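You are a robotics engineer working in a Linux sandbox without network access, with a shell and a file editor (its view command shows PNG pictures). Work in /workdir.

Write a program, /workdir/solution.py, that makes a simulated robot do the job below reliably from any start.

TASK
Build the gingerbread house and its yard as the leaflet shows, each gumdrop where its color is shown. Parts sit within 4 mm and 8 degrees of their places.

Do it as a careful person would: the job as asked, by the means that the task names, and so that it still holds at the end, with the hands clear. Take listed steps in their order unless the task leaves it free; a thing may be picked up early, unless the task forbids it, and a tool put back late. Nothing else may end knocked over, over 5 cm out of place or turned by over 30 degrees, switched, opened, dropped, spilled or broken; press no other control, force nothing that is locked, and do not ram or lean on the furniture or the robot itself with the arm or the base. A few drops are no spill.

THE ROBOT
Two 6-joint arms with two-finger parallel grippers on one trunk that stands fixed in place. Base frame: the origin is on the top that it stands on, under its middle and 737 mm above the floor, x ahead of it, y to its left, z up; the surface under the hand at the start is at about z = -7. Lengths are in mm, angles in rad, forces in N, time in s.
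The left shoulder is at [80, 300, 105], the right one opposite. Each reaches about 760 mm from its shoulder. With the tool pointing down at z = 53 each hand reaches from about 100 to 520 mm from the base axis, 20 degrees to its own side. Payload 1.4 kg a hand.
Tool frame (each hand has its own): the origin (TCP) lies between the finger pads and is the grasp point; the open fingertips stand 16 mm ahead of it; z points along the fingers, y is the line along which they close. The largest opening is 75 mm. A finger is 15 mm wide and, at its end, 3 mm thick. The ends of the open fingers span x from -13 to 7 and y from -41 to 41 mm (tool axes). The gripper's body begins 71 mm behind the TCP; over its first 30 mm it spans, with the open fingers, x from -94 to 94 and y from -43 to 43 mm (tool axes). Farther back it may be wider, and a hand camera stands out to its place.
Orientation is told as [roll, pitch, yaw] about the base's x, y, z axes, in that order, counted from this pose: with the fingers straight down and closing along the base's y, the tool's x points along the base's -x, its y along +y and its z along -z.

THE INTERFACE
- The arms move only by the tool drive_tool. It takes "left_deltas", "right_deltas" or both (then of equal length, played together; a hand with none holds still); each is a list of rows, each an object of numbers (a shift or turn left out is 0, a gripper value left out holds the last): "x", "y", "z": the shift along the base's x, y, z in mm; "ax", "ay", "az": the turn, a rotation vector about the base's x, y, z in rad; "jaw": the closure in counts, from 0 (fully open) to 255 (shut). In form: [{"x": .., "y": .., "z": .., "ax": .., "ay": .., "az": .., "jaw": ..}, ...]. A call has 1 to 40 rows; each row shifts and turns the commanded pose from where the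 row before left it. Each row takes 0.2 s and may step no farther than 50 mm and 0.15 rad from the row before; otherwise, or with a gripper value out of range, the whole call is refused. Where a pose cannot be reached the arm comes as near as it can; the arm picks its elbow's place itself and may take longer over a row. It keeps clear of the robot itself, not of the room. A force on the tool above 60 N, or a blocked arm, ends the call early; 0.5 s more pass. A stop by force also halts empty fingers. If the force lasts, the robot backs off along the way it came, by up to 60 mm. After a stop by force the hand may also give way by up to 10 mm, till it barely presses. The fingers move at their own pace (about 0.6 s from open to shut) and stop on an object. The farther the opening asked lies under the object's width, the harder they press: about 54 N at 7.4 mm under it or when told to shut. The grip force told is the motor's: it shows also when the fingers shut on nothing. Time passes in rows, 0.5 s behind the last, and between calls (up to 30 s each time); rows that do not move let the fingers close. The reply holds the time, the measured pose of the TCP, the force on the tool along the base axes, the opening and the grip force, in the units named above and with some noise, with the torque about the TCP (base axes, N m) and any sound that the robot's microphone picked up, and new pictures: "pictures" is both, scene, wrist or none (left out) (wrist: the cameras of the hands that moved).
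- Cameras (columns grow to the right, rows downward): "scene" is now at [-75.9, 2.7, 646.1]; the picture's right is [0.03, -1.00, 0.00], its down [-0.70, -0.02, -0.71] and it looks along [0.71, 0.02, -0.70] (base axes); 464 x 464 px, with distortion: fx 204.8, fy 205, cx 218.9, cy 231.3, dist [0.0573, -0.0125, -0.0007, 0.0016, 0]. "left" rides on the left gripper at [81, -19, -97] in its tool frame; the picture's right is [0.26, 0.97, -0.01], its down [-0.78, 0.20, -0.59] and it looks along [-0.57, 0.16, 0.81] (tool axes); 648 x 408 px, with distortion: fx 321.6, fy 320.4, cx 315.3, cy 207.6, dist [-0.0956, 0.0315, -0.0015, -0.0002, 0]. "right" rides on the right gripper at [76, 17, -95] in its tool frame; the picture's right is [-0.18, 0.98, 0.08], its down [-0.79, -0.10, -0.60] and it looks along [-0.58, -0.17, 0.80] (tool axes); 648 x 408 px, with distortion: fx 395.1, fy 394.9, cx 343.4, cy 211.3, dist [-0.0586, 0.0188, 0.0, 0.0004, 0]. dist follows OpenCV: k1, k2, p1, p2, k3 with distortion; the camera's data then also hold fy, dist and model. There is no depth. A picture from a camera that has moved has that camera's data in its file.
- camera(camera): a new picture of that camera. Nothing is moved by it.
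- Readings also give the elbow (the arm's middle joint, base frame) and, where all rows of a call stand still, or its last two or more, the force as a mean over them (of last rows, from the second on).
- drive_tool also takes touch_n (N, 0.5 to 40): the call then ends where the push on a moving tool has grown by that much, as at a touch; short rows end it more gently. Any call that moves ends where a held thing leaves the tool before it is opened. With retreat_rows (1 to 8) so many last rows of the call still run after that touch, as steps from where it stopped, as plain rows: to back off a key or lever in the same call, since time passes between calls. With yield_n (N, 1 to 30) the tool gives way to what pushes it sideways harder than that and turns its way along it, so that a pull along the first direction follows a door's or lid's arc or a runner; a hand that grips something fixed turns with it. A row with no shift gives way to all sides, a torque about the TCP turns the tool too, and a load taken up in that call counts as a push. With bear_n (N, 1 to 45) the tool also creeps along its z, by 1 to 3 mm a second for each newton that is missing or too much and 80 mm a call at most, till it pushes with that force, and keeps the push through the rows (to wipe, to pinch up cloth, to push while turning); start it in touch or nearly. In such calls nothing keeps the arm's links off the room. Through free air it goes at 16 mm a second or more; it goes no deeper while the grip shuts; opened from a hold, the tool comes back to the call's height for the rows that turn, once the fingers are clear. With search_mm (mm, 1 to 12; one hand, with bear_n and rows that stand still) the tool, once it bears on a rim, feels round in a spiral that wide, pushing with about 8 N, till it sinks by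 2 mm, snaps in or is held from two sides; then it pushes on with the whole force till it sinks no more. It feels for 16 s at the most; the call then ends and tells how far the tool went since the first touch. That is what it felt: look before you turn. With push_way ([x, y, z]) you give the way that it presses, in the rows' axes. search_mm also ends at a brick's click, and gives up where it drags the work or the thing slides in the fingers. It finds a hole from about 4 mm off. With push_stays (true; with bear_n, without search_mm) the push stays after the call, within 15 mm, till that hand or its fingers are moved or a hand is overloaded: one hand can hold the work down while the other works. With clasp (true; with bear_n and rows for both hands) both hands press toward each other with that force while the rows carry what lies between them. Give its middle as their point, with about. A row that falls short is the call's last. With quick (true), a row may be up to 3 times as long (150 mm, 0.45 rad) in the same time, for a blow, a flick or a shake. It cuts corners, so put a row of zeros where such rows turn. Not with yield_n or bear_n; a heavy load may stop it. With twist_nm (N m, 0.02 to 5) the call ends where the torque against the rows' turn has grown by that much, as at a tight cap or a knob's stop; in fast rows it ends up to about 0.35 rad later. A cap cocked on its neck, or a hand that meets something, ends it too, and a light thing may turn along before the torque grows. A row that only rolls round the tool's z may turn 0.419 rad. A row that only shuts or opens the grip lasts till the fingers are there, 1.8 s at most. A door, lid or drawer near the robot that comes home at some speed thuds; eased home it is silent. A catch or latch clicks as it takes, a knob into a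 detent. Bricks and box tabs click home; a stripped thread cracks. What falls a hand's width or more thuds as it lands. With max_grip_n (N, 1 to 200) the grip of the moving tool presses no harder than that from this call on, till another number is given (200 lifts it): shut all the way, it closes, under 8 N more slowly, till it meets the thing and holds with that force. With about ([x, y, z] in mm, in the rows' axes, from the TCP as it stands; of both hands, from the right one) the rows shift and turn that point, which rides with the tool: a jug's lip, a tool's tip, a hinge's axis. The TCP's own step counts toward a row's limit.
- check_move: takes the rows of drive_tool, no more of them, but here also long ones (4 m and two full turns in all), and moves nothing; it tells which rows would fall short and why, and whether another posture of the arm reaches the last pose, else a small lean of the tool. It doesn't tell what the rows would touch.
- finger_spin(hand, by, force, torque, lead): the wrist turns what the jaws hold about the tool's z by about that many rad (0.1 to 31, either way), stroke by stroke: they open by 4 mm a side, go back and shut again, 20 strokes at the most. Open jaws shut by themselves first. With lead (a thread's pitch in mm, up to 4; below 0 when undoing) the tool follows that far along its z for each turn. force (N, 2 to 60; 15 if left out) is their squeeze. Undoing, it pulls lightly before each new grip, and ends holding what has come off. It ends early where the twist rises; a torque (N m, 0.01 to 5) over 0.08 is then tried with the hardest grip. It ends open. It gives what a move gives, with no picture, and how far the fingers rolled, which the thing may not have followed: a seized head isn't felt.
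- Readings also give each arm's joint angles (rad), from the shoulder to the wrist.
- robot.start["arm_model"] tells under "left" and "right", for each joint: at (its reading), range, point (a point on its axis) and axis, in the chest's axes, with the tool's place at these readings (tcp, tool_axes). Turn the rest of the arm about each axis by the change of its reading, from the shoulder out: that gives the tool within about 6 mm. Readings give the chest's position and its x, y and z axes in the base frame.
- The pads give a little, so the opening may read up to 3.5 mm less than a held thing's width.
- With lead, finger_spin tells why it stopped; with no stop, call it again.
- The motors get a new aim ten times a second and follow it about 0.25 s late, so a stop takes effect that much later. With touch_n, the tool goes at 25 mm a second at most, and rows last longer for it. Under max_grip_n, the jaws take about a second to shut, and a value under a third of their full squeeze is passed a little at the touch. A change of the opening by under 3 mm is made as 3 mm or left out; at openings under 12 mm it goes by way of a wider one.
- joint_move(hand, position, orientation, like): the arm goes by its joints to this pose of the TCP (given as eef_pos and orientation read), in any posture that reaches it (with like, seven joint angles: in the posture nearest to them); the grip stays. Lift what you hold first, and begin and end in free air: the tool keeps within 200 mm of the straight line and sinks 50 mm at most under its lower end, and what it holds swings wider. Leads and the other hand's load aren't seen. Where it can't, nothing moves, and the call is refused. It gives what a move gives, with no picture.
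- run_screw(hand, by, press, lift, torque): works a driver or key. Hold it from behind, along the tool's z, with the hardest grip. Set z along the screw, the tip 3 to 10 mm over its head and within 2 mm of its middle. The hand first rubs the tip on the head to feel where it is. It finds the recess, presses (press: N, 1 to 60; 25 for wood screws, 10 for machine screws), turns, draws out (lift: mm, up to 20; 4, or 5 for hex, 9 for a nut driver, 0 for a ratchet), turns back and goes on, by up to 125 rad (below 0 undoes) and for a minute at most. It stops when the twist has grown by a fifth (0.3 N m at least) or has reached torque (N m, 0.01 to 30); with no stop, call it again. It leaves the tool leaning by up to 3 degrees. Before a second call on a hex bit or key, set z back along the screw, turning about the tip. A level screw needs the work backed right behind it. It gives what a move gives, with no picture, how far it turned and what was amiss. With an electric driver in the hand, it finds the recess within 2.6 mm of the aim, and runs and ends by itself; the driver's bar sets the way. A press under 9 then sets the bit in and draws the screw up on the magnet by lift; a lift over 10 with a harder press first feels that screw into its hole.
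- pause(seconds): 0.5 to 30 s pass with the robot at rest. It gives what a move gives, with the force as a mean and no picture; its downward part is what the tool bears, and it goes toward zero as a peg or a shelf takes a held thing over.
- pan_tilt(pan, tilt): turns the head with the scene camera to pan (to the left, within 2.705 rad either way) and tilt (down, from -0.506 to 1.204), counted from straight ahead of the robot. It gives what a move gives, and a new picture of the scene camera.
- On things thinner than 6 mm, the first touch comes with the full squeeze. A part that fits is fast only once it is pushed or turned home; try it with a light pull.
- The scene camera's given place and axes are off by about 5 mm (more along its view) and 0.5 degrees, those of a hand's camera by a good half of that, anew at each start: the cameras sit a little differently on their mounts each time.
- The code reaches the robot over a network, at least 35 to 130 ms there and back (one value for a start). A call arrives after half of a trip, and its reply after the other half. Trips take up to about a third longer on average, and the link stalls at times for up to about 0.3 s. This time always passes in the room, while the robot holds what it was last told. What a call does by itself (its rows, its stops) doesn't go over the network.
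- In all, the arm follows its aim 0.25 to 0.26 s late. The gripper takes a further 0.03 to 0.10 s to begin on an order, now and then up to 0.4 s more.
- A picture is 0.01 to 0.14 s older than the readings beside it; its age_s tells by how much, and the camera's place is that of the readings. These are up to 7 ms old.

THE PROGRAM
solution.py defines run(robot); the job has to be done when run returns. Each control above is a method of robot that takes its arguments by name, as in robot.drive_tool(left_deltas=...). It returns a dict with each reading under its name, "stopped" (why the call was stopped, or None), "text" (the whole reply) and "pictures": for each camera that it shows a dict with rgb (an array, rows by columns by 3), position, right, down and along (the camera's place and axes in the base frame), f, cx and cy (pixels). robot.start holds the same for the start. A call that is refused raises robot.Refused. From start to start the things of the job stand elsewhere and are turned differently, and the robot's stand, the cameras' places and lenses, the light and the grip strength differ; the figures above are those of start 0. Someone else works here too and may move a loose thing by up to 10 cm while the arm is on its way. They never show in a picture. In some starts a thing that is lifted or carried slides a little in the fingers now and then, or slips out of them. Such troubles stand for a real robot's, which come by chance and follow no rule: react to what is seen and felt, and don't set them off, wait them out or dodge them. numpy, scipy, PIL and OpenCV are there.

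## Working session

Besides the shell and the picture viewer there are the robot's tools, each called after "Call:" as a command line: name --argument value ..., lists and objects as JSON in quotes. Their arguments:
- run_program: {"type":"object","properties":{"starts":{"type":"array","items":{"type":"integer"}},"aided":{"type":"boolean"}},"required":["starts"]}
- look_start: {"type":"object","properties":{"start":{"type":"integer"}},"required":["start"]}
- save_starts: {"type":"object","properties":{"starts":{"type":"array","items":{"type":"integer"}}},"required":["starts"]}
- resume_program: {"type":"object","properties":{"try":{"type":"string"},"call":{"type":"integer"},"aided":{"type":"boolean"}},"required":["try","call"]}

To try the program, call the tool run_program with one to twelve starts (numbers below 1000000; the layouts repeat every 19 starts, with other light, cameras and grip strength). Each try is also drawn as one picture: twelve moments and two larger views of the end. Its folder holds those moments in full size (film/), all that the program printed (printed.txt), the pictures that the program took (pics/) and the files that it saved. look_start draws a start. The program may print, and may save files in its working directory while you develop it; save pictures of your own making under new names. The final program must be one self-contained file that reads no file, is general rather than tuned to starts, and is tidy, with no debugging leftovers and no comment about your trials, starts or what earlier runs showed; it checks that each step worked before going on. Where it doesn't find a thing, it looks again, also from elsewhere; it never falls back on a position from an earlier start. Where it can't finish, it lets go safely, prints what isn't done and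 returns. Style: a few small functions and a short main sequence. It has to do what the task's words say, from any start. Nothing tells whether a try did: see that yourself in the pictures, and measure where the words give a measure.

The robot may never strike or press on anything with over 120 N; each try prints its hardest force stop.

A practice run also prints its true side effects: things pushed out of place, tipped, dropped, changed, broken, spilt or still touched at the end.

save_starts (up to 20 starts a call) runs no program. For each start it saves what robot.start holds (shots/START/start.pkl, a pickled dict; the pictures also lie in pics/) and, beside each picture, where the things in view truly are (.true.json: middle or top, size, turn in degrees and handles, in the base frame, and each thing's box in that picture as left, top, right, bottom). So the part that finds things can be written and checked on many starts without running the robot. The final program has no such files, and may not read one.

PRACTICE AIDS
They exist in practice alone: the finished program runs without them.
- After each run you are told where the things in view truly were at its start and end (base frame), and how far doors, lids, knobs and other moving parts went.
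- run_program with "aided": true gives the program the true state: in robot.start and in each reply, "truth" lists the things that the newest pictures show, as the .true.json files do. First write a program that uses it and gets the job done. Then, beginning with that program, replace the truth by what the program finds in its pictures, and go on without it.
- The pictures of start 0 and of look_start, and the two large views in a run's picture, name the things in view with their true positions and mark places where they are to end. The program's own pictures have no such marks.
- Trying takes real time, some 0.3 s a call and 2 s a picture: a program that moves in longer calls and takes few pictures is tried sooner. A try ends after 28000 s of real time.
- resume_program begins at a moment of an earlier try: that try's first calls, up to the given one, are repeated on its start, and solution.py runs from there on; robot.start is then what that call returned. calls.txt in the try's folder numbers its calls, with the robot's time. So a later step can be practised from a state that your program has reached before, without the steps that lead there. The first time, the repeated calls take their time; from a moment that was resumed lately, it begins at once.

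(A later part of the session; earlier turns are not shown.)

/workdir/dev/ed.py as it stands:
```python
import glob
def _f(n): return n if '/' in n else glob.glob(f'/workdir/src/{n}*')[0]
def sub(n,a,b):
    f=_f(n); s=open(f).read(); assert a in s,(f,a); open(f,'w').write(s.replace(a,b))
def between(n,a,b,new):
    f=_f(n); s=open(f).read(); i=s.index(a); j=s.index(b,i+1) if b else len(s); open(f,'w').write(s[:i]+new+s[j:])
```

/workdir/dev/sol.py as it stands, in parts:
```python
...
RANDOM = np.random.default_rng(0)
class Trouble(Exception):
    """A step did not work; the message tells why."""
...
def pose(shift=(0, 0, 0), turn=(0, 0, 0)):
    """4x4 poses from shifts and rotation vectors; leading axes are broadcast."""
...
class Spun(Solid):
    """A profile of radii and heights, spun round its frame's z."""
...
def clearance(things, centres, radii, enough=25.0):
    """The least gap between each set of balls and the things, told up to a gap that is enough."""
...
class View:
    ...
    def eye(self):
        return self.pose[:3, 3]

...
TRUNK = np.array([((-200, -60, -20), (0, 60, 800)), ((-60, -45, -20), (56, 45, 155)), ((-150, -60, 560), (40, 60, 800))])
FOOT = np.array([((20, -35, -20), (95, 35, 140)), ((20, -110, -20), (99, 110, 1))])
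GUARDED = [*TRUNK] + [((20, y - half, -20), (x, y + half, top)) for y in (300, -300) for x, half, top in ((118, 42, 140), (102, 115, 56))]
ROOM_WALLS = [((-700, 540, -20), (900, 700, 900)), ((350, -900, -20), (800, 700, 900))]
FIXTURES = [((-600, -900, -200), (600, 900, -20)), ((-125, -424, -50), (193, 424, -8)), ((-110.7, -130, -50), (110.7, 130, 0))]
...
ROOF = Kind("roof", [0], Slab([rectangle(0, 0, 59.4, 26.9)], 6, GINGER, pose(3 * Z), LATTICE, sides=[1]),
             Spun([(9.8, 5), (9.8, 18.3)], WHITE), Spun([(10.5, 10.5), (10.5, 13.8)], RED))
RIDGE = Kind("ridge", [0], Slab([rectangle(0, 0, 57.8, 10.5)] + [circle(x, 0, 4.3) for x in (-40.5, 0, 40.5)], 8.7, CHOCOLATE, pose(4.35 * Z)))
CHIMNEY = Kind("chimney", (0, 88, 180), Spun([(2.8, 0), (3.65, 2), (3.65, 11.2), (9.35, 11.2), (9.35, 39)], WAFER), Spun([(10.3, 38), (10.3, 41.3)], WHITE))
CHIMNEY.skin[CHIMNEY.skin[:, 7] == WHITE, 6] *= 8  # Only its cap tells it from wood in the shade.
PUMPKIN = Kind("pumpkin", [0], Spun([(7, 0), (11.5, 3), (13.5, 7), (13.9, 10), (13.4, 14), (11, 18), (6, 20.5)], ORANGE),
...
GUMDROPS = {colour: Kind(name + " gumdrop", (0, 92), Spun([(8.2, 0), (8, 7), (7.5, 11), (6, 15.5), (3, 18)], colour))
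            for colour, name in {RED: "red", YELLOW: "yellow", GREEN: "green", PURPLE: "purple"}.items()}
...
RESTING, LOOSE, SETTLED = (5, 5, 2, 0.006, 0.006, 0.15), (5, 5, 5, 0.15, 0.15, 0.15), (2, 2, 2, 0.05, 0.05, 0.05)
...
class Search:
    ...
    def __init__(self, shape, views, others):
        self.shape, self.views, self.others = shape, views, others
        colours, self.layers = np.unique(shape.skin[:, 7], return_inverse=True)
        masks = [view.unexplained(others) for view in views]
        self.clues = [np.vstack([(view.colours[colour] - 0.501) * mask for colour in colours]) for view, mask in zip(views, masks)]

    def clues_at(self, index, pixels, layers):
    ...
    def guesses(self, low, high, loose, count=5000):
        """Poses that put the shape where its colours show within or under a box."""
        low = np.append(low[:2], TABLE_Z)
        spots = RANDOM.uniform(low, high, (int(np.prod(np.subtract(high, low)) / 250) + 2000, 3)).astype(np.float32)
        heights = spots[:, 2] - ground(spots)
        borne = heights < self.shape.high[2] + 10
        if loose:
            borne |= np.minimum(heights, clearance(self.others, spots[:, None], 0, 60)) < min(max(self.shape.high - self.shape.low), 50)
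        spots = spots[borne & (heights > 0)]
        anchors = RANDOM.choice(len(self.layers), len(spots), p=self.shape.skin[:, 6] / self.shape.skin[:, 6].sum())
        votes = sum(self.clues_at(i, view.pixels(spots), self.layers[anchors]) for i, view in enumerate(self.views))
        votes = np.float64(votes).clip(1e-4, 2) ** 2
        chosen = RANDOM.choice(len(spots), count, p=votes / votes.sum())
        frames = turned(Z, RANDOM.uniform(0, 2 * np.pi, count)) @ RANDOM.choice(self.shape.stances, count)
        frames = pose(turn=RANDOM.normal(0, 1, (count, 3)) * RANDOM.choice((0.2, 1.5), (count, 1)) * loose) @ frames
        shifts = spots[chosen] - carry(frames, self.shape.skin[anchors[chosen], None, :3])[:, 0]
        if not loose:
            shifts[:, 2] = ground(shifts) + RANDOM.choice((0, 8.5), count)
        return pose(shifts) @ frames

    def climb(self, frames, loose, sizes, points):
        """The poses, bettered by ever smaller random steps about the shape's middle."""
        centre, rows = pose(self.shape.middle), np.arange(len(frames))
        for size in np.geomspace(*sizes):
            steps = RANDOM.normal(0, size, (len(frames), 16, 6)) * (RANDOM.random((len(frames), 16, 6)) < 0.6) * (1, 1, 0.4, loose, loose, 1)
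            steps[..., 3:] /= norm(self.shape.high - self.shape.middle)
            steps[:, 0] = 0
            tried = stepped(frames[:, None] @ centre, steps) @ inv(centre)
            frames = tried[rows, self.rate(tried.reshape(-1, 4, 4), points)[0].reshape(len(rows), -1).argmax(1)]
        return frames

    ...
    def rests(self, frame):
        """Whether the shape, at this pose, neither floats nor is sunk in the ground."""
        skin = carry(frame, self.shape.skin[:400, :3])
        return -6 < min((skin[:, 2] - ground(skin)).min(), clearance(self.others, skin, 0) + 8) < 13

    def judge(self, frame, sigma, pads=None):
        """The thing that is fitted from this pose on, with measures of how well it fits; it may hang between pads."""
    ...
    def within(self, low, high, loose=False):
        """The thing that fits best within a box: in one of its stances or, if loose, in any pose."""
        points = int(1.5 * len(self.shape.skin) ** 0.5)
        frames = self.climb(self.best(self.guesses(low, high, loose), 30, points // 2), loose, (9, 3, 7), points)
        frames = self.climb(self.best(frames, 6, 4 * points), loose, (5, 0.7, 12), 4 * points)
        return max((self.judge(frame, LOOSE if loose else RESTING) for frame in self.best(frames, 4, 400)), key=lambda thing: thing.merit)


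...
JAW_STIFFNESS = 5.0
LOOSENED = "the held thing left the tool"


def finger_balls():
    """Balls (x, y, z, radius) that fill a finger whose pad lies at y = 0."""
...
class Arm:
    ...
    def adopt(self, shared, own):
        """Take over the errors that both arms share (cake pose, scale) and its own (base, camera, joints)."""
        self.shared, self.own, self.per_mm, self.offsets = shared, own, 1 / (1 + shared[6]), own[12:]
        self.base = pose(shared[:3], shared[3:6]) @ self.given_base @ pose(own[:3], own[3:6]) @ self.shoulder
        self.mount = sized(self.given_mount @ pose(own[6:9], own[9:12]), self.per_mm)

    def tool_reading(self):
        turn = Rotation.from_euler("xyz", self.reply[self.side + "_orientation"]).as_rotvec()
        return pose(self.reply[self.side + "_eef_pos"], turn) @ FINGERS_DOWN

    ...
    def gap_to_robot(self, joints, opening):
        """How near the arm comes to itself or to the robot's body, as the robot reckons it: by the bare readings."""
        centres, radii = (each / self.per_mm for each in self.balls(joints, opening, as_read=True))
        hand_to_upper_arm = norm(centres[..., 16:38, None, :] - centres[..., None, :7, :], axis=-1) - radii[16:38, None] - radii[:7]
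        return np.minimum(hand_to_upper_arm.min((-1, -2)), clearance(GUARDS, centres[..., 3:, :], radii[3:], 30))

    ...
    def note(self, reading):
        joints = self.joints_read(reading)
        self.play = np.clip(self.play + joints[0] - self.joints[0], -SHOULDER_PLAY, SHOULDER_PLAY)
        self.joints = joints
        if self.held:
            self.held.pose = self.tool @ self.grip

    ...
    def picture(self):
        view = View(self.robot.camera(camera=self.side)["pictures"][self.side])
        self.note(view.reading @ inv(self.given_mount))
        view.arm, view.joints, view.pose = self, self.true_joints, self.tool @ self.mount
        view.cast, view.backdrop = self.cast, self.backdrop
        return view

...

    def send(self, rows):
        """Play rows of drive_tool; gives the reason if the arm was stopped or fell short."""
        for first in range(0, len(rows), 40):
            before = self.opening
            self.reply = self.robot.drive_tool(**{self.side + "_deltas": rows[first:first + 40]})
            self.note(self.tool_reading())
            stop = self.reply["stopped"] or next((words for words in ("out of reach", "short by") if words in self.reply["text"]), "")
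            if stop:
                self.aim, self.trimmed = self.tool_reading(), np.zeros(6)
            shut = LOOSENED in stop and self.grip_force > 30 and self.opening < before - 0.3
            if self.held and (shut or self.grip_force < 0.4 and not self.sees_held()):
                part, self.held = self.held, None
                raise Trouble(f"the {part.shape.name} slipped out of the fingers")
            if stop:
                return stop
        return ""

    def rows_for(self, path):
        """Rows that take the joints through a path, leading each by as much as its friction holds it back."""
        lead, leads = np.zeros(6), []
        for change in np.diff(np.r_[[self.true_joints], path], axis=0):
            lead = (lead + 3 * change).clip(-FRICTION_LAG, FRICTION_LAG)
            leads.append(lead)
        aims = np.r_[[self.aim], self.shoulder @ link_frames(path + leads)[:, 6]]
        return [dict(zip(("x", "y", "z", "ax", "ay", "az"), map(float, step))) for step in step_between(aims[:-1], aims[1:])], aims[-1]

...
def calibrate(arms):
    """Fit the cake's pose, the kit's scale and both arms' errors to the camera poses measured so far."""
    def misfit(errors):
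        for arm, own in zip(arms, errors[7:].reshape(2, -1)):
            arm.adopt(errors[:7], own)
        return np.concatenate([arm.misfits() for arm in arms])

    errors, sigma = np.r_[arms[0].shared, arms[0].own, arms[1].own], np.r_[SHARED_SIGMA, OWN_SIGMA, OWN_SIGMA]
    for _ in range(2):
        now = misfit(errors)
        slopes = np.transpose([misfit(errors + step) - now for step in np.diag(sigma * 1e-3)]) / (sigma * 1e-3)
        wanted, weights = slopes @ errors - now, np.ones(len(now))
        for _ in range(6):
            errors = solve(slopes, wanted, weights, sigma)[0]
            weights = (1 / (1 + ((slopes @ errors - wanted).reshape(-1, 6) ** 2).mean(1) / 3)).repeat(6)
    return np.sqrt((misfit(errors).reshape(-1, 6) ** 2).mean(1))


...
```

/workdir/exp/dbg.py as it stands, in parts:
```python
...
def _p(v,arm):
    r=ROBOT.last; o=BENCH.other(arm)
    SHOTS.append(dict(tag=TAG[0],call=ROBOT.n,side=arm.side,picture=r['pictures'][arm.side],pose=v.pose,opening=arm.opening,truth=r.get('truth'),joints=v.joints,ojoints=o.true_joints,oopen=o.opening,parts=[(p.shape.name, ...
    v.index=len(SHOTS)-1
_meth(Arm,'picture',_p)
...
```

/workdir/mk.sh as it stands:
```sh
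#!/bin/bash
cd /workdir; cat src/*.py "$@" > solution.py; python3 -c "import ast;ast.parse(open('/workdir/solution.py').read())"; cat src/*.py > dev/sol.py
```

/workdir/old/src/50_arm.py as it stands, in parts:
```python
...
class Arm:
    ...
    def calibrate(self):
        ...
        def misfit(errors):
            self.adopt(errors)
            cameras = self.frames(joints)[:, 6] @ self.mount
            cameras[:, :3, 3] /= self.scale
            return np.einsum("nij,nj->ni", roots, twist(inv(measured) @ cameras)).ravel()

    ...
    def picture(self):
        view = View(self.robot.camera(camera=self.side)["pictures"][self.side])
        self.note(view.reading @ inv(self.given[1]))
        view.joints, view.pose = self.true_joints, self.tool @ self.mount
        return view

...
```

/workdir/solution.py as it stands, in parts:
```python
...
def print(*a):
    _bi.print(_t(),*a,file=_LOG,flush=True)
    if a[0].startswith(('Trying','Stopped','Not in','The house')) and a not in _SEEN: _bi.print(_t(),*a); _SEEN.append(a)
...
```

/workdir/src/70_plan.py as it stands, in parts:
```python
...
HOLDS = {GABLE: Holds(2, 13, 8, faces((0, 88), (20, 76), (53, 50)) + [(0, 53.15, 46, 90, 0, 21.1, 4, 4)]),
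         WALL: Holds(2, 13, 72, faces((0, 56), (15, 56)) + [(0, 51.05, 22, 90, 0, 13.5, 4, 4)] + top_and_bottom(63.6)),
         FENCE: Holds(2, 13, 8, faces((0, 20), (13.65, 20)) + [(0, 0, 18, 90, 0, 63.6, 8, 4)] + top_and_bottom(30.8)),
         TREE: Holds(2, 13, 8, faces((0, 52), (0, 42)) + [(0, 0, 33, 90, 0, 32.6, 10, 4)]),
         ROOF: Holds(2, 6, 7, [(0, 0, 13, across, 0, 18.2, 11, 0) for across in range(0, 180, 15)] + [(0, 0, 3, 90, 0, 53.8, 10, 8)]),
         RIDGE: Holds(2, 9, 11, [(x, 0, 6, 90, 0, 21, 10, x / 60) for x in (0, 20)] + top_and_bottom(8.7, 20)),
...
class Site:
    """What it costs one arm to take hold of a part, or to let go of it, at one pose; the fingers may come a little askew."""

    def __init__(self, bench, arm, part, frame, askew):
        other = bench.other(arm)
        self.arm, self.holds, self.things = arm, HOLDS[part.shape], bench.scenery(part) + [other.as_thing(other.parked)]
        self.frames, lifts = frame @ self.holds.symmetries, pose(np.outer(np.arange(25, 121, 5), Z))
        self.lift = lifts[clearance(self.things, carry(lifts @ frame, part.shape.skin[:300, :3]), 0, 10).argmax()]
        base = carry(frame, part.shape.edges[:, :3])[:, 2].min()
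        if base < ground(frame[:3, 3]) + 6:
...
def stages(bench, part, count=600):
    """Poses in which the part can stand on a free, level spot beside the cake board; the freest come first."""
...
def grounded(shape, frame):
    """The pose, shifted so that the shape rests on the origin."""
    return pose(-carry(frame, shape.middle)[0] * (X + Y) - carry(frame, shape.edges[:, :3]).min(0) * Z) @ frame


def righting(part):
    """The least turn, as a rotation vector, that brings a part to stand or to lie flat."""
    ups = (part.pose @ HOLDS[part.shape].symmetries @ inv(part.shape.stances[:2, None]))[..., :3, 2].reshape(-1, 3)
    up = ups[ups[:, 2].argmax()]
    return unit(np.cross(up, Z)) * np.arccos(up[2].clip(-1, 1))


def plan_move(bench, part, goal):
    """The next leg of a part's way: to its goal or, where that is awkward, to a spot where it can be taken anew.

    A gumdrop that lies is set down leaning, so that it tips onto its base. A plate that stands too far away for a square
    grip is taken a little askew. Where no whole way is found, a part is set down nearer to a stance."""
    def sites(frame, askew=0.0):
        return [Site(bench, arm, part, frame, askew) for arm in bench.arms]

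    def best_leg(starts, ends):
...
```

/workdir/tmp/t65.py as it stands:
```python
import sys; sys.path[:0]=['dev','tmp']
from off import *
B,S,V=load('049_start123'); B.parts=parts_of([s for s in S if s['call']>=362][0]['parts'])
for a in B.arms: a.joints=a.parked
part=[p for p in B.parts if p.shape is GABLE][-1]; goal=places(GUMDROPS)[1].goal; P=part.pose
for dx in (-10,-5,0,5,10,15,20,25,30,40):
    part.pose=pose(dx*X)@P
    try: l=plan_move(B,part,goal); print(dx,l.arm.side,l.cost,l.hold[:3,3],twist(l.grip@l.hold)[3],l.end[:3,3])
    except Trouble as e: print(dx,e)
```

View /workdir/tmp/a.png

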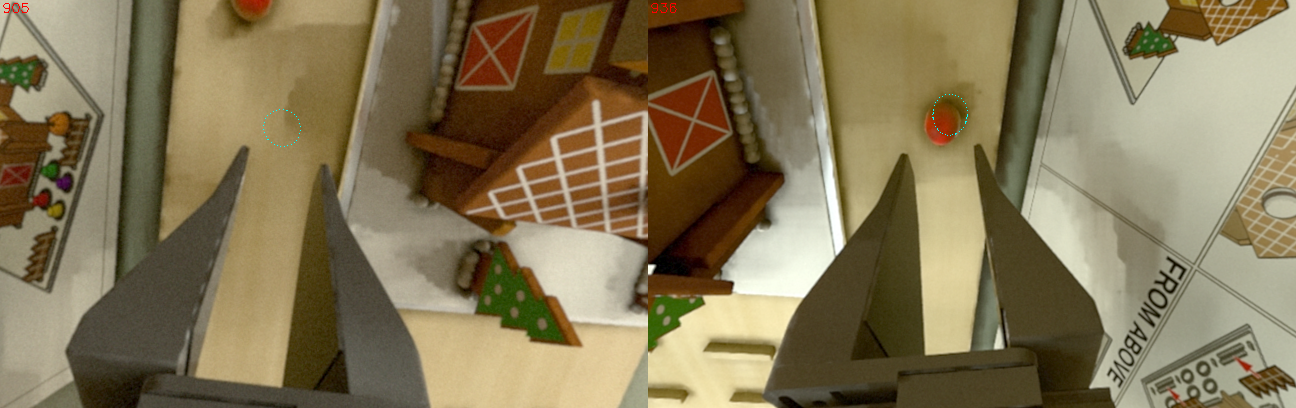

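```bash
cd /workdir && grep -h "Stopped\|CRASH" runs/04*/log.txt runs/05*/log.txt | cut -c1-140; cat src/10_geom.py src/15_shape.py; awk 'length>128{print FILENAME":"FNR": "length}' src/*.py
```

```text
[1645] Stopped: the yellow gumdrop doesn't get to its place.
[654] CRASH Traceback (most recent call last):
# ---------------------------------------------------------------- geometry

def pose(shift=(0, 0, 0), turn=(0, 0, 0)):
    """4x4 poses from shifts and rotation vectors; leading axes are broadcast."""
    shift, turn = np.broadcast_arrays(np.array(shift, float), np.array(turn, float))
    out = np.tile(np.eye(4), shift.shape[:-1] + (1, 1))
    out[..., :3, :3] = Rotation.from_rotvec(turn.reshape(-1, 3).copy()).as_matrix().reshape(turn.shape + (3,))
    out[..., :3, 3] = shift
    return out


def turned(axis, angle):
    """Poses turned about a unit axis by each of the angles."""
    cross, angle = np.pad(np.cross(np.eye(3), axis), (0, 1)), np.asarray(angle)[..., None, None]
    return np.eye(4) + np.sin(angle) * cross + (1 - np.cos(angle)) * (cross @ cross)


def sized(frames, factor):
    """The same poses with their shifts multiplied by a factor."""
    frames = np.array(frames)
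    frames[..., :3, 3] *= factor
    return frames


def twist(frame):
    """Shift and rotation vector of poses, as six numbers each."""
    turn = Rotation.from_matrix(frame[..., :3, :3].reshape(-1, 3, 3)).as_rotvec()
    return np.concatenate([frame[..., :3, 3], turn.reshape(frame.shape[:-2] + (3,))], -1)


def step_between(start, end):
    """Shift and turn from one pose to another, in the axes that both are given in."""
    step = twist(end @ inv(start))
    step[..., :3] = end[..., :3, 3] - start[..., :3, 3]
    return step


def stepped(start, step):
    end = pose(turn=step[..., 3:]) @ start
    end[..., :3, 3] = start[..., :3, 3] + step[..., :3]
    return end


def carry(frame, points):
    """Points given in a frame (or in each of many), told in the frame's parent."""
    return np.atleast_2d(points) @ np.swapaxes(frame[..., :3, :3], -1, -2).copy() + frame[..., None, :3, 3]


def unit(vectors):
    return vectors / (norm(vectors, axis=-1, keepdims=True) + 1e-12)


def grid(*axes):
    """All combinations of the given values, one to a row."""
    return np.stack(np.meshgrid(*axes, indexing="ij"), -1).reshape(-1, len(axes)).astype(float)


def sample(image, pixels):
    """The image's values at pixel positions of any array shape."""
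    count = pixels.size // 2
    padded = np.zeros((count // 1024 + 1, 1024, 2), np.float32)
    padded.reshape(-1, 2)[:count].reshape(pixels.shape)[:] = pixels
    values = cv2.remap(image, padded, None, cv2.INTER_LINEAR, borderMode=cv2.BORDER_REPLICATE)
    return values.reshape((-1,) + image.shape[2:])[:count].reshape(pixels.shape[:-1] + image.shape[2:])


def solve(slopes, wanted, weights, sigma):
    """Weighted least squares with a prior of zero +- sigma; gives the answer and its information."""
    information = slopes.T @ (slopes * weights[:, None])
    prior = np.diag(np.asarray(sigma, float) ** -2)
    return np.linalg.solve(information + prior, slopes.T @ (weights * wanted)), information


def cheapest(costs, surcharge):
    """Index and value of the least cost plus surcharge; the surcharge is reckoned only where it can matter."""
    order, best, least = np.argsort(costs), None, np.inf
    for chunk in np.array_split(order, len(order) // 48 + 1):
        chunk = chunk[costs[chunk] < least]
        if not len(chunk):
            break
        totals = costs[chunk] + surcharge(chunk)
        if totals.min() < least:
            best, least = chunk[totals.argmin()], totals.min()
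    return best, least


def barred(condition):
    return np.where(condition, np.inf, 0.0)


# ---------------------------------------------------------------- arm kinematics

AXES = np.array([Z, Y, Y, Y, X, Z])
LINKS = np.array([[20, 0, 0], [0, 0, 264], [245, 0, 60], [0, 0, -74], [0, 0, 0], [-44, 0, -166.3]])
LINK_POSES = pose(LINKS)
JOINT_RANGE = np.array([[-1.7, -1.535, -1.535, -3.1, -1.535, -2.059], [1.7, 2.059, 1.483, -0.035, 1.535, 2.059]])
FINGERS_DOWN = pose(turn=np.pi * Y)
HAND_MASS_CENTRE = np.array([[-43.0, 0, -131]])
SAG_PER_LEVER = np.array([0, 2.4e-5, 4e-6, 5.2e-5, 1.8e-5, 0])
WRIST_PLAY = np.array([0, 0, 0, 0.0026, 0.0033, 0])
SHOULDER_PLAY = 0.0021
FRICTION_LAG = np.array([0.0018 + SHOULDER_PLAY, 0.0035, 0.0022, 0.0016, 0.0023, 0.0022])


def link_frames(joints):
    """The six joint frames and the tool frame, seen from the shoulder."""
    frame, frames = np.eye(4), []
    for i in range(6):
        frames.append(frame @ turned(AXES[i], joints[..., i]))
        frame = frames[-1] @ LINK_POSES[i]
    return np.stack(frames + [frame @ FINGERS_DOWN], -3)


def joint_angles(tool):
    """Joint angles for tool poses seen from the shoulder, and the margin to the arm's limits."""
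    hand = tool @ FINGERS_DOWN @ pose(-LINKS[5])
    x, y, z = np.moveaxis(hand[..., :3, 3], -1, 0)
    swing = np.arctan2(y, x)
    wrist = turned(Z, -swing) @ hand
    pitch = np.arctan2(wrist[..., 0, 2], wrist[..., 2, 2])
    side, roll = -np.arcsin(np.clip(wrist[..., 1, 2], -1, 1)), np.arctan2(wrist[..., 1, 0], wrist[..., 1, 1])
    out, up = np.hypot(x, y) - LINKS[0, 0] - LINKS[3, 2] * np.sin(pitch), z - LINKS[3, 2] * np.cos(pitch)
    upper, fore = norm(LINKS[1]), norm(LINKS[2])
    stretch = (out ** 2 + up ** 2 - upper ** 2 - fore ** 2) / (2 * upper * fore)
    fold = np.arccos(np.clip(stretch, -1, 1))
    lift = np.arctan2(out, up) - np.arctan2(fore * np.sin(fold), upper + fore * np.cos(fold))
    elbow = fold - np.arctan2(LINKS[2, 0], LINKS[2, 2])
    joints = np.stack([swing, lift, elbow, pitch - lift - elbow, side, roll], -1)
    margin = np.minimum(joints - JOINT_RANGE[0], JOINT_RANGE[1] - joints).min(-1)
    return joints, np.minimum(margin, 0.98 - stretch)


def sag(joints):
    """How far the hand's weight turns each joint beyond its reading."""
    frames = link_frames(joints)
    arms = carry(frames[..., 6, :, :], HAND_MASS_CENTRE) - frames[..., :6, :3, 3]
    levers = (np.cross(arms, -Z) * np.einsum("...ijk,ik->...ij", frames[..., :6, :3, :3], AXES)).sum(-1)
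    return SAG_PER_LEVER * levers + WRIST_PLAY * np.tanh(levers / 7.5)


# ---------------------------------------------------------------- shapes

GINGER, PIPING, WHITE, RED, YELLOW, GREEN, PURPLE, ORANGE, CHOCOLATE, WAFER = range(10)
PIXELS_PER_MM = 4


def walk(ring, spacing):
    """Evenly spread points on a counterclockwise ring, with outward normals and the lengths they stand for."""
    found = []
    for start, end in zip(ring, np.roll(ring, -1, 0)):
        length = norm(end - start)
        count = int(length / spacing) + 1
        points = start + np.outer(np.arange(0.5, count) / count, end - start)
        found.append(np.c_[points, np.tile([*unit(end - start)[::-1] * (1, -1), length / count], (count, 1))])
    found = np.vstack(found)
    return found[:, :2], found[:, 2:4], found[:, 4]


def table(*columns):
    """Rows of numbers from columns that are arrays, or constants for all rows."""
    count = len(columns[0])
    return np.hstack([np.broadcast_to(column, (count, np.shape(np.atleast_1d(column))[-1])) for column in columns])


class Solid:
    """A body made from flat rings.

    Rows of skin: point, normal, area, colour.
    Rows of edges: point, the normals on both sides, tangent, and the colour inside."""

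    def __init__(self, rings, frame):
        self.rings, self.frame = [np.array(ring, float) for ring in rings], frame
        self.corner = self.rings[0].min(0) - 70
        self.canvas = np.zeros(np.int32((np.ptp(self.rings[0], axis=0) + 140) * PIXELS_PER_MM)[::-1], np.uint8)
        inside = cv2.fillPoly(self.canvas.copy(), [self.fixed_point(ring) for ring in self.rings], 1, shift=4)
        self.field = (cv2.distanceTransform(1 - inside, cv2.DIST_L2, 5) + inside
                      - cv2.distanceTransform(inside, cv2.DIST_L2, 5)) / PIXELS_PER_MM

    def on_canvas(self, flat):
        return (np.asarray(flat) - self.corner) * PIXELS_PER_MM

    def fixed_point(self, flat):
        return np.int32(np.round(self.on_canvas(flat) * 16))

    def placed(self, rows, vectors):
        """Rows that begin with a point and so many vectors, told in the shape's frame."""
        rows = np.vstack(rows)
        rows[:, :3 + 3 * vectors] = (rows[:, :3 + 3 * vectors].reshape(-1, 3) @ self.frame[:3, :3].T).reshape(len(rows), -1)
        rows[:, :3] += self.frame[:3, 3]
        return rows


class Slab(Solid):
    """An outline with holes, extruded along its frame's z; marks are painted on the faces named by sides."""

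    def __init__(self, rings, thickness, colour, frame, marks=(), sides=(1, -1), spacing=2.0):
        super().__init__(rings, frame)
        self.half, paint = thickness / 2, self.canvas + colour
        for shade, ring in marks:
            cv2.fillPoly(paint, [self.fixed_point(ring)], shade, shift=4)
        spots = grid(*map(np.arange, self.rings[0].min(0) + 0.7, self.rings[0].max(0), [spacing] * 2))
        spots = spots[sample(self.field, self.on_canvas(spots)) < -0.4]
        shades = paint[tuple(np.int32(self.on_canvas(spots).round()).T[::-1])][:, None]
        skin = [table(spots, side * self.half, side * Z, spacing ** 2, shades if side in sides else colour) for side in (1, -1)]
        edges = [self.piping(paint == PIPING, side) for side in sides if marks]
        for ring in self.rings:
            points, normals, lengths = walk(ring, spacing)
            turns = walk(ring, np.inf)[1]
            for side in (1, -1):
                edges.append(table(points, side * self.half, side * Z, normals, 0, normals[:, ::-1] * (-1, 1), 0, colour))
                edges.append(table(ring, side * self.half / 3, turns, 0, np.roll(turns, 1, 0), 0, Z, colour))
                skin.append(table(points, side * self.half / 2, normals, 0, lengths[:, None] * self.half, colour))
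        self.skin, self.edges = self.placed(skin, 1), self.placed(edges, 3)

    def piping(self, white, side):
        """Edges of the white icing on one face; their second normal points away from the white."""
        white = np.uint8(white)
        columns, rows = np.vstack(cv2.findContours(white, cv2.RETR_LIST, cv2.CHAIN_APPROX_NONE)[0])[::11, 0].T
        away = -unit(np.dstack(np.gradient(cv2.GaussianBlur(np.float32(white), (0, 0), 2)))[rows, columns, ::-1])
        points = np.c_[columns, rows] / PIXELS_PER_MM + self.corner + away * 0.5 / PIXELS_PER_MM
        return table(points, side * (self.half + 0.1), side * Z, away * 1e-3, side, away[:, ::-1] * (-1, 1), 0, PIPING)

    def distance(self, points):
        across, along = sample(self.field, self.on_canvas(points[..., :2])), abs(points[..., 2]) - self.half
        return np.hypot(across.clip(0), along.clip(0)) + np.maximum(across, along).clip(max=0)


class Spun(Solid):
    """A profile of radii and heights, spun round its frame's z."""

    def __init__(self, profile, colour, frame=np.eye(4)):
        super().__init__([mirrored(profile)], frame)
        points, normals, lengths = walk(self.rings[0], 2.0)
        turns, step = walk(self.rings[0], np.inf)[1], np.pi / 16
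        skin, edges = [], []
        for angle in np.arange(0, np.pi, step):
            left, here, right = ([[np.cos(a), np.sin(a), 0], Z] for a in (angle - step / 2, angle, angle + step / 2))
            areas = (lengths * abs(points[:, 0]) * step)[:, None]
            skin.append(table(points @ here, normals @ here, areas, colour))
            edges.append(table(points @ here, normals @ left, normals @ right, normals[:, ::-1] * (-1, 1) @ here, colour))
            edges.append(table(self.rings[0] @ here, turns @ here, np.roll(turns, 1, 0) @ here, np.cross(*here), colour))
        self.skin, self.edges = self.placed(skin, 1), self.placed(edges, 3)

    def distance(self, points):
        return sample(self.field, self.on_canvas(np.stack([norm(points[..., :2], axis=-1), points[..., 2]], -1)))


class Shape:
    """Solids that are joined into one thing. Its skin is shuffled, with points near edges rather first."""

    def __init__(self, *solids):
        self.solids = solids
        skin, edges = np.vstack([solid.skin for solid in solids]), np.vstack([solid.edges for solid in solids])
        self.low, self.high = edges[:, :3].min(0), edges[:, :3].max(0)
        self.middle = (self.low + self.high) / 2
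        skin = skin[self.distance(skin[:, :3] + 0.8 * skin[:, 3:6]) > 0.2]
        self.skin = skin[np.argsort(RANDOM.random(len(skin)) * (3 + KDTree(edges[:, :3]).query(skin[:, :3])[0]))]
        self.edges = edges[self.distance(edges[:, :3] + unit(edges[:, 3:6] + edges[:, 6:9])) > 0.2]

    def distance(self, points):
        return np.min([solid.distance(carry(inv(solid.frame), points)) for solid in self.solids], 0)

    def beyond(self, points):
        """How far points lie outside the shape's box, at least."""
        return np.maximum.reduce([abs(points[..., i] - self.middle[i]) - (self.high[i] - self.middle[i]) for i in range(3)])

    def hides(self, points, eye):
        """Whether the shape lies between each point and the eye."""
        ways = unit(eye - points) + 1e-9
        crossings = (np.array([self.low, self.high])[:, None] - points) / ways
        enter = crossings.min(0).max(1).clip(0.5)
        leave = np.minimum(crossings.max(0).min(1), norm(eye - points, axis=1))
        hit = enter < leave
        if hit.any():
            depths = np.linspace(enter[hit], leave[hit], 18)[1:-1, :, None]
            hit[hit] = self.distance(points[hit] + depths * ways[hit]).min(0) < -0.3
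        return hit

    def contour(self, eye):
        """The edges that show from the eye: points, tangents, outward vectors (zero on creases) and colours."""
        points, first, second, tangents, colours = np.split(self.edges, [3, 6, 9, 12], 1)
        ways = unit(eye - points)
        facing, bend = np.array([(first * ways).sum(1), (second * ways).sum(1)]), (first * second).sum(1)
        rim = facing.prod(0) < 0
        crease, mark = (facing.min(0) > 0.12) & (bend < 0.6), (facing.min(0) > 0.3) & (bend > 0.99999) & (first != second).any(1)
        keep = rim | crease | mark
        outward = rim[:, None] * (first + second) + mark[:, None] * unit(second - first)
        return points[keep], tangents[keep], outward[keep], np.int32(colours[keep, 0])


class Thing:
    """A shape at a pose."""

    def __init__(self, shape, frame=np.eye(4)):
        self.shape, self.pose, self.fit = shape, frame, None

    @property
    def middle(self):
        return carry(self.pose, self.shape.middle)[0]

    def hides(self, points, eye):
        return self.shape.hides(carry(inv(self.pose), points), carry(inv(self.pose), eye))


def clearance(things, centres, radii, enough=25.0):
    """The least gap between each set of balls and the things, told up to a gap that is enough."""
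    sets = centres.reshape((-1,) + centres.shape[-2:])
    radii, gaps = np.broadcast_to(radii, sets.shape[1]), np.full(len(sets), float(enough))
    middles = sets.mean(0)
    reaches = norm(sets - middles, axis=2).max(0) + radii + enough
    for thing in things:
        balls = np.flatnonzero(thing.shape.beyond(carry(inv(thing.pose), middles)) < reaches)
        local = carry(inv(thing.pose), sets[:, balls].reshape(-1, 3)).reshape(len(sets), -1, 3)
        rows, columns = np.nonzero(thing.shape.beyond(local) < radii[balls] + gaps[:, None].clip(0))
        if len(rows):
            np.minimum.at(gaps, rows, thing.shape.distance(local[rows, columns]) - radii[balls[columns]])
    return gaps.reshape(centres.shape[:-2])


def mirrored(half):
    """A ring from its right half, given from the bottom up."""
    return np.r_[half, np.multiply(half, (-1, 1))[::-1]]


def rectangle(x, y, half_x, half_y):
    return mirrored([(half_x, -half_y), (half_x, half_y)]) + (x, y)


def circle(x, y, radius):
    """A clockwise ring, as a hole needs it."""
    angles = np.arange(16) * np.pi / 8
    return np.c_[x + radius * np.sin(angles), y + radius * np.cos(angles)]


def stroke(start, end, width):
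    across = unit(np.subtract(end, start))[::-1] * (width / 2, -width / 2)
    return np.array([start + across, end + across, end - across, start - across])


class Block(Shape):
    """A plain box between two corners that only has to be kept clear of."""

    def __init__(self, low, high):
        self.low, self.high = np.array(low, float), np.array(high, float)
        self.middle = (self.low + self.high) / 2

    def distance(self, points):
        beyond = abs(points - self.middle) - (self.high - self.middle)
        return norm(beyond.clip(0), axis=-1) + beyond.max(-1).clip(max=0)


class Balls(Block):
    """A cluster of balls that has to be kept clear of."""

    def __init__(self, centres, radii):
        super().__init__((centres - radii[:, None]).min(0), (centres + radii[:, None]).max(0))
        self.centres, self.radii = centres, radii

    def distance(self, points):
        return (cdist(points.reshape(-1, 3), self.centres) - self.radii).min(1).reshape(points.shape[:-1])


src/15_shape.py:145: 129
src/20_view.py:89: 130
src/35_kit.py:7: 138
src/35_kit.py:46: 129
src/35_kit.py:48: 130
src/35_kit.py:56: 143
src/35_kit.py:57: 156
src/45_find.py:57: 131
src/45_find.py:82: 136
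src/45_find.py:99: 141
src/45_find.py:149: 138
src/50_arm.py:101: 132
src/50_arm.py:124: 130
src/50_arm.py:181: 134
src/50_arm.py:199: 135
src/70_plan.py:38: 134
```

```bash
cd /workdir && export OMP_NUM_THREADS=1; cp -r src old/src_052; PYTHONPATH=dev python3 - <<'E'
from ed import *
s=open('src/70_plan.py').read()
i=s.index('def plan_move')
s=s[:i]+'''def sites(bench, part, frame, askew=0.0):
    return [Site(bench, arm, part, frame, askew) for arm in bench.arms]


def best_leg(starts, ends):
    return min(map(plan_leg, starts, itertools.cycle(ends)), key=lambda leg: leg.cost)


def nearest_stance(part):
    """The stance that a part is nearest to, and whether it lies in that."""
    stance = min(part.shape.stances[:2], key=lambda each: abs(each[2, 2] - part.pose[2, 2]))
    return stance, stance[2, 2] < 0.5


def detours(part, spots):
    """Ways by a spot: how the part is set down, how it then rests, where it goes next (if not to its goal), and a cost.

    A gumdrop that lies is set down leaning, so that it tips onto its base."""
    stance, lies = nearest_stance(part)
    lean = pose(4 * Z, 0.5 * Y) if lies and part.shape in GUMDROPS.values() else np.eye(4)
    if part.shape is not CHIMNEY:
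        yield from ((stage @ lean, stage, None, 0) for stage in spots[:30])
    if lies:
        yield from ((stage @ stance, stage @ stance, stage @ lean if lean[2, 3] else None, 3) for stage in spots[:20])


def best_way(bench, part, starts, ends, spots):
    """The first leg of the best way, which is the direct one or a detour."""
    best = best_leg(starts, ends)
    least = best.cost - 1
    for tried, (down, rest, onward, extra) in enumerate(detours(part, spots)):
        if least < 1.5 + 0.25 * tried:
            break
        middles = sites(bench, part, rest)
        later = best_leg(middles, ends if onward is None else sites(bench, part, onward)).cost + extra
        if later < least:
            first = best_leg(starts, middles if np.allclose(down, rest) else sites(bench, part, down))
            if first.cost + later < least:
                best, least = first, first.cost + later
    return best


def plan_move(bench, part, goal):
    """The next leg of a part's way: to its goal or, where that is awkward, to a spot where it can be taken anew.

    A plate that stands too far away for a square grip is taken a little askew. Where no whole way is found,
    a part is set down nearer to a stance, and the way goes on from how it then rests."""
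    starts, ends, spots = sites(bench, part, part.pose), sites(bench, part, goal), stages(bench, part)
    if best_leg(starts, ends).cost > 4 and not nearest_stance(part)[1] and len(HOLDS[part.shape].symmetries) == 2:
        starts += [site for askew in (0.06, -0.06, 0.12, -0.12) for site in sites(bench, part, part.pose, askew)]
    best = best_way(bench, part, starts, ends, spots)
    for share, stage in zip(np.linspace(1, 0, 60), itertools.cycle(spots)):
        if np.isinf(best.cost):
            turn = pose(turn=RANDOM.normal(share * righting(part), 0.15))
            best = best_leg(starts, sites(bench, part, stage @ grounded(part.shape, turn @ part.pose)))
    if np.isinf(best.cost):
        raise Trouble(f"no hand can take the {part.shape.name} to its place")
    return best


'''
open('src/70_plan.py','w').write(s)
sub('70','''to let go of it, at one pose; the fingers may come a little askew."""''','''to let go of it, at one pose, with fingers so much askew."""''')
sub('35','''GUARDED = [*TRUNK] + [((20, y - half, -20), (x, y + half, top)) for y in''','''GUARDED = [*TRUNK] + [((20, y - half, -20), (x, y + half, top))
                      for y in''')
sub('35','''for x in (-40.5, 0, 40.5)], 8.7''','''for x in (-40.5, 0, 40.5)],
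                                8.7''')
sub('35','''WAFER), Spun([(10.3''','''WAFER),
               Spun([(10.3''')
sub('35','''             Spun([(9.8, 5)''','''            Spun([(9.8, 5)''')
sub('45','''for colour in colours]) for view, mask''','''for colour in colours])
                      for view, mask''')
sub('45','''            borne |= np.minimum(heights, clearance(self.others, spots[:, None], 0, 60)) < min(max(self.shape.high - self.shape.low), 50)''',
'''            length = min(max(self.shape.high - self.shape.low), 50)
            borne |= np.minimum(heights, clearance(self.others, spots[:, None], 0, 60)) < length''')
sub('45',''' < 0.6) * (1, 1, 0.4, loose, loose, 1)
''',''' < 0.6)
            steps *= (1, 1, 0.4, loose, loose, 1)
''')
sub('45','''        return max((self.judge(frame, LOOSE if loose else RESTING) for frame in self.best(frames, 4, 400)), key=lambda thing: thing.merit)''',
'''        fits = [self.judge(frame, LOOSE if loose else RESTING) for frame in self.best(frames, 4, 400)]
        return max(fits, key=lambda thing: thing.merit)''')
sub('50','''        hand_to_upper_arm = norm(centres[..., 16:38, None, :] - centres[..., None, :7, :], axis=-1) - radii[16:38, None] - radii[:7]
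        return np.minimum(hand_to_upper_arm.min''','''        hand, upper = slice(16, 38), slice(0, 7)
        gaps = norm(centres[..., hand, None, :] - centres[..., None, upper, :], axis=-1) - radii[hand, None] - radii[upper]
        return np.minimum(gaps.min''')
sub('50','''            self.reply = self.robot.drive_tool(**{self.side + "_deltas": rows[first:first + 40]})
            self.note(self.tool_reading())
            stop = self.reply["stopped"] or next((words for words in ("out of reach", "short by") if words in self.reply["text"]), "")
''','''            stop = self.drive(rows[first:first + 40])
''')
sub('50','''    def send(self, rows):
        """Play rows of drive_tool; gives the reason if the arm was stopped or fell short."""''','''    def drive(self, rows):
        """One call of drive_tool; gives the reason if the arm was stopped or fell short."""
        try:
            self.reply = self.robot.drive_tool(**{self.side + "_deltas": rows})
        except self.robot.Refused:
            return "refused"
        self.note(self.tool_reading())
        return self.reply["stopped"] or next((words for words in FELL_SHORT if words in self.reply["text"]), "")

    def send(self, rows):
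        """Play any number of rows while watching the load; gives the reason if they were cut short."""''')
sub('50','''LOOSENED = "the held thing left the tool"
''','''LOOSENED = "the held thing left the tool"
FELL_SHORT = ("out of reach", "short by")
ROW_KEYS = ("x", "y", "z", "ax", "ay", "az")
''')
sub('50','''dict(zip(("x", "y", "z", "ax", "ay", "az"), map''','''dict(zip(ROW_KEYS, map''')
sub('50','''    return np.sqrt((misfit(errors).reshape(-1, 6) ** 2).mean(1))
''','''    adopt(errors)
''')
sub('50','''    def misfit(errors):
        for arm, own in zip(arms, errors[7:].reshape(2, -1)):
            arm.adopt(errors[:7], own)
        return''','''    def adopt(errors):
        for arm, own in zip(arms, errors[7:].reshape(2, -1)):
            arm.adopt(errors[:7], own)

    def misfit(errors):
        adopt(errors)
        return''')
sub('50','view.arm, view.joints, view.pose = self, self.true_joints','view.joints, view.pose = self.true_joints')
E
grep -n "view\.arm\|calibrate(" src/*.py; sed -i 's/    v.index=len(SHOTS)-1/    v.index=len(SHOTS)-1; v.arm=arm/' exp/dbg.py
./mk.sh exp/dbg.py; python3 tmp/t65.py | cut -c1-60; python3 tmp/t53.py 052_start205 1073 "yellow" 15 0,-400 | tail -2;  python3 tmp/t53.py 052_start205 672 "tree" 11 -100,400 | tail -2
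```

```text
src/50_arm.py:301:def calibrate(arms):
src/65_survey.py:40:                calibrate(bench.arms)
-10 left 2.287204007687918 [-0.   48.47 53.67] 0.0 [-11.65  
-5 left 2.40913843952264 [-0.   47.9  52.83] 0.0 [-11.65   0
0 left 3.9162362196884524 [-0.   48.47 53.67] 0.059999999999
5 left 4.116968889111225 [-0.   47.9  52.83] 0.0599999999999
10 left 4.420619366343686 [-0.   47.9  52.83] 0.059999999999
15 left 4.68913841800593 [-0.   48.47 53.67] 0.0599999999999
20 left 4.863669871704236 [-0.   47.9  52.83] 0.059999999999
25 left 6.24576145932476 [-0.   48.47 53.67] 0.1200000000000
30 left 6.388881111869049 [-0.   48.47 53.67] 0.120000000000
40 left 7.230109193080798 [-0.   47.9  52.83] 0.120000000000
 [  -1.      0.     -0.03  -10.9 ]
 [   0.      0.      0.      1.  ]] [array([-213.15,  313.64,   88.48]), array([-232.86, -285.9 ,   91.48])]
 [  0.    -0.     1.    -8.53]
 [  0.     0.     0.     1.  ]] [array([-213.15,  313.64,   88.48]), array([-232.86, -285.9 ,   91.48])]
Traceback (most recent call last):
  File "/workdir/tmp/t53.py", line 9, in <module>
    s,e=Site(B,a,part,part.pose),Site(B,a,part,goal)
        ~~~~^^^^^^^^^^^^^^^^^^^^
TypeError: Site.__init__() missing 1 required positional argument: 'askew'
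Traceback (most recent call last):
  File "/workdir/tmp/t53.py", line 9, in <module>
    s,e=Site(B,a,part,part.pose),Site(B,a,part,goal)
        ~~~~^^^^^^^^^^^^^^^^^^^^
TypeError: Site.__init__() missing 1 required positional argument: 'askew'
```

```bash
cd /workdir && export OMP_NUM_THREADS=1; sed -i 's/Site(B,a,part,part.pose)/Site(B,a,part,part.pose,0.)/g; s/Site(B,a,part,goal)/Site(B,a,part,goal,0.)/' tmp/t53.py; python3 tmp/t53.py 052_start205 1073 "yellow" 15 0,-400 | tail -2;  python3 tmp/t53.py 052_start205 672 "tree" 11 -100,400 | tail -2; ./mk.sh; python3 -c "import solution; print('imports')"; grep -n "open(\|pickle\|truth\|print(" solution.py; grep -n "#" solution.py | grep -v "# ------" | cut -c1-170; wc -l solution.py
```

```text
right 6.675779491790768 15.5 [  -0.02    0.99    0.13   25.26   -0.89    0.05   -0.46 -380.31   -0.46   -0.12    0.88   -4.  ]
37.7694411277771
left 0.47076116853010913 6.0 [   0.95   -0.32    0.   -169.23    0.32    0.95    0.     64.54    0.      0.      1.    -20.  ]
1.5160491466522217
imports
1989:            print(f"Trying again: {trouble}.")
2009:        print(f"Stopped: {trouble}.")
2012:    print("Not in place: " + ", ".join(missing) + "." if missing else "The house and its yard are built.")
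392:# The usual tone of each colour, and how far it spreads.
581:# The robot's trunk and an arm's foot, and the boxes in the base frame that the robot keeps its arms out of.
638:CHIMNEY.skin[CHIMNEY.skin[:, 7] == WHITE, 6] *= 8  # Only its cap tells it from wood in the shade.
649:# Ever finer searches for the beads: reach and stride in pixels.
735:# How far a fit may shift and turn a part that rests on a top, lies anyhow, or has just been let go.
890:# Cross-sections of a finger in the tool's frame: z, the two ends in x, and the thickness.
1339:# The hand's pitch, lean and roll, and the camera's least distance from the cake board.
1544:# Points of a finger's pad in the tool's frame, the share by which the fingers open, and a cost for holding a part so.
2012 solution.py
```

```bash
cd /workdir && ./mk.sh exp/dbg.py && wc -l solution.py
```

```text
2103 solution.py
```

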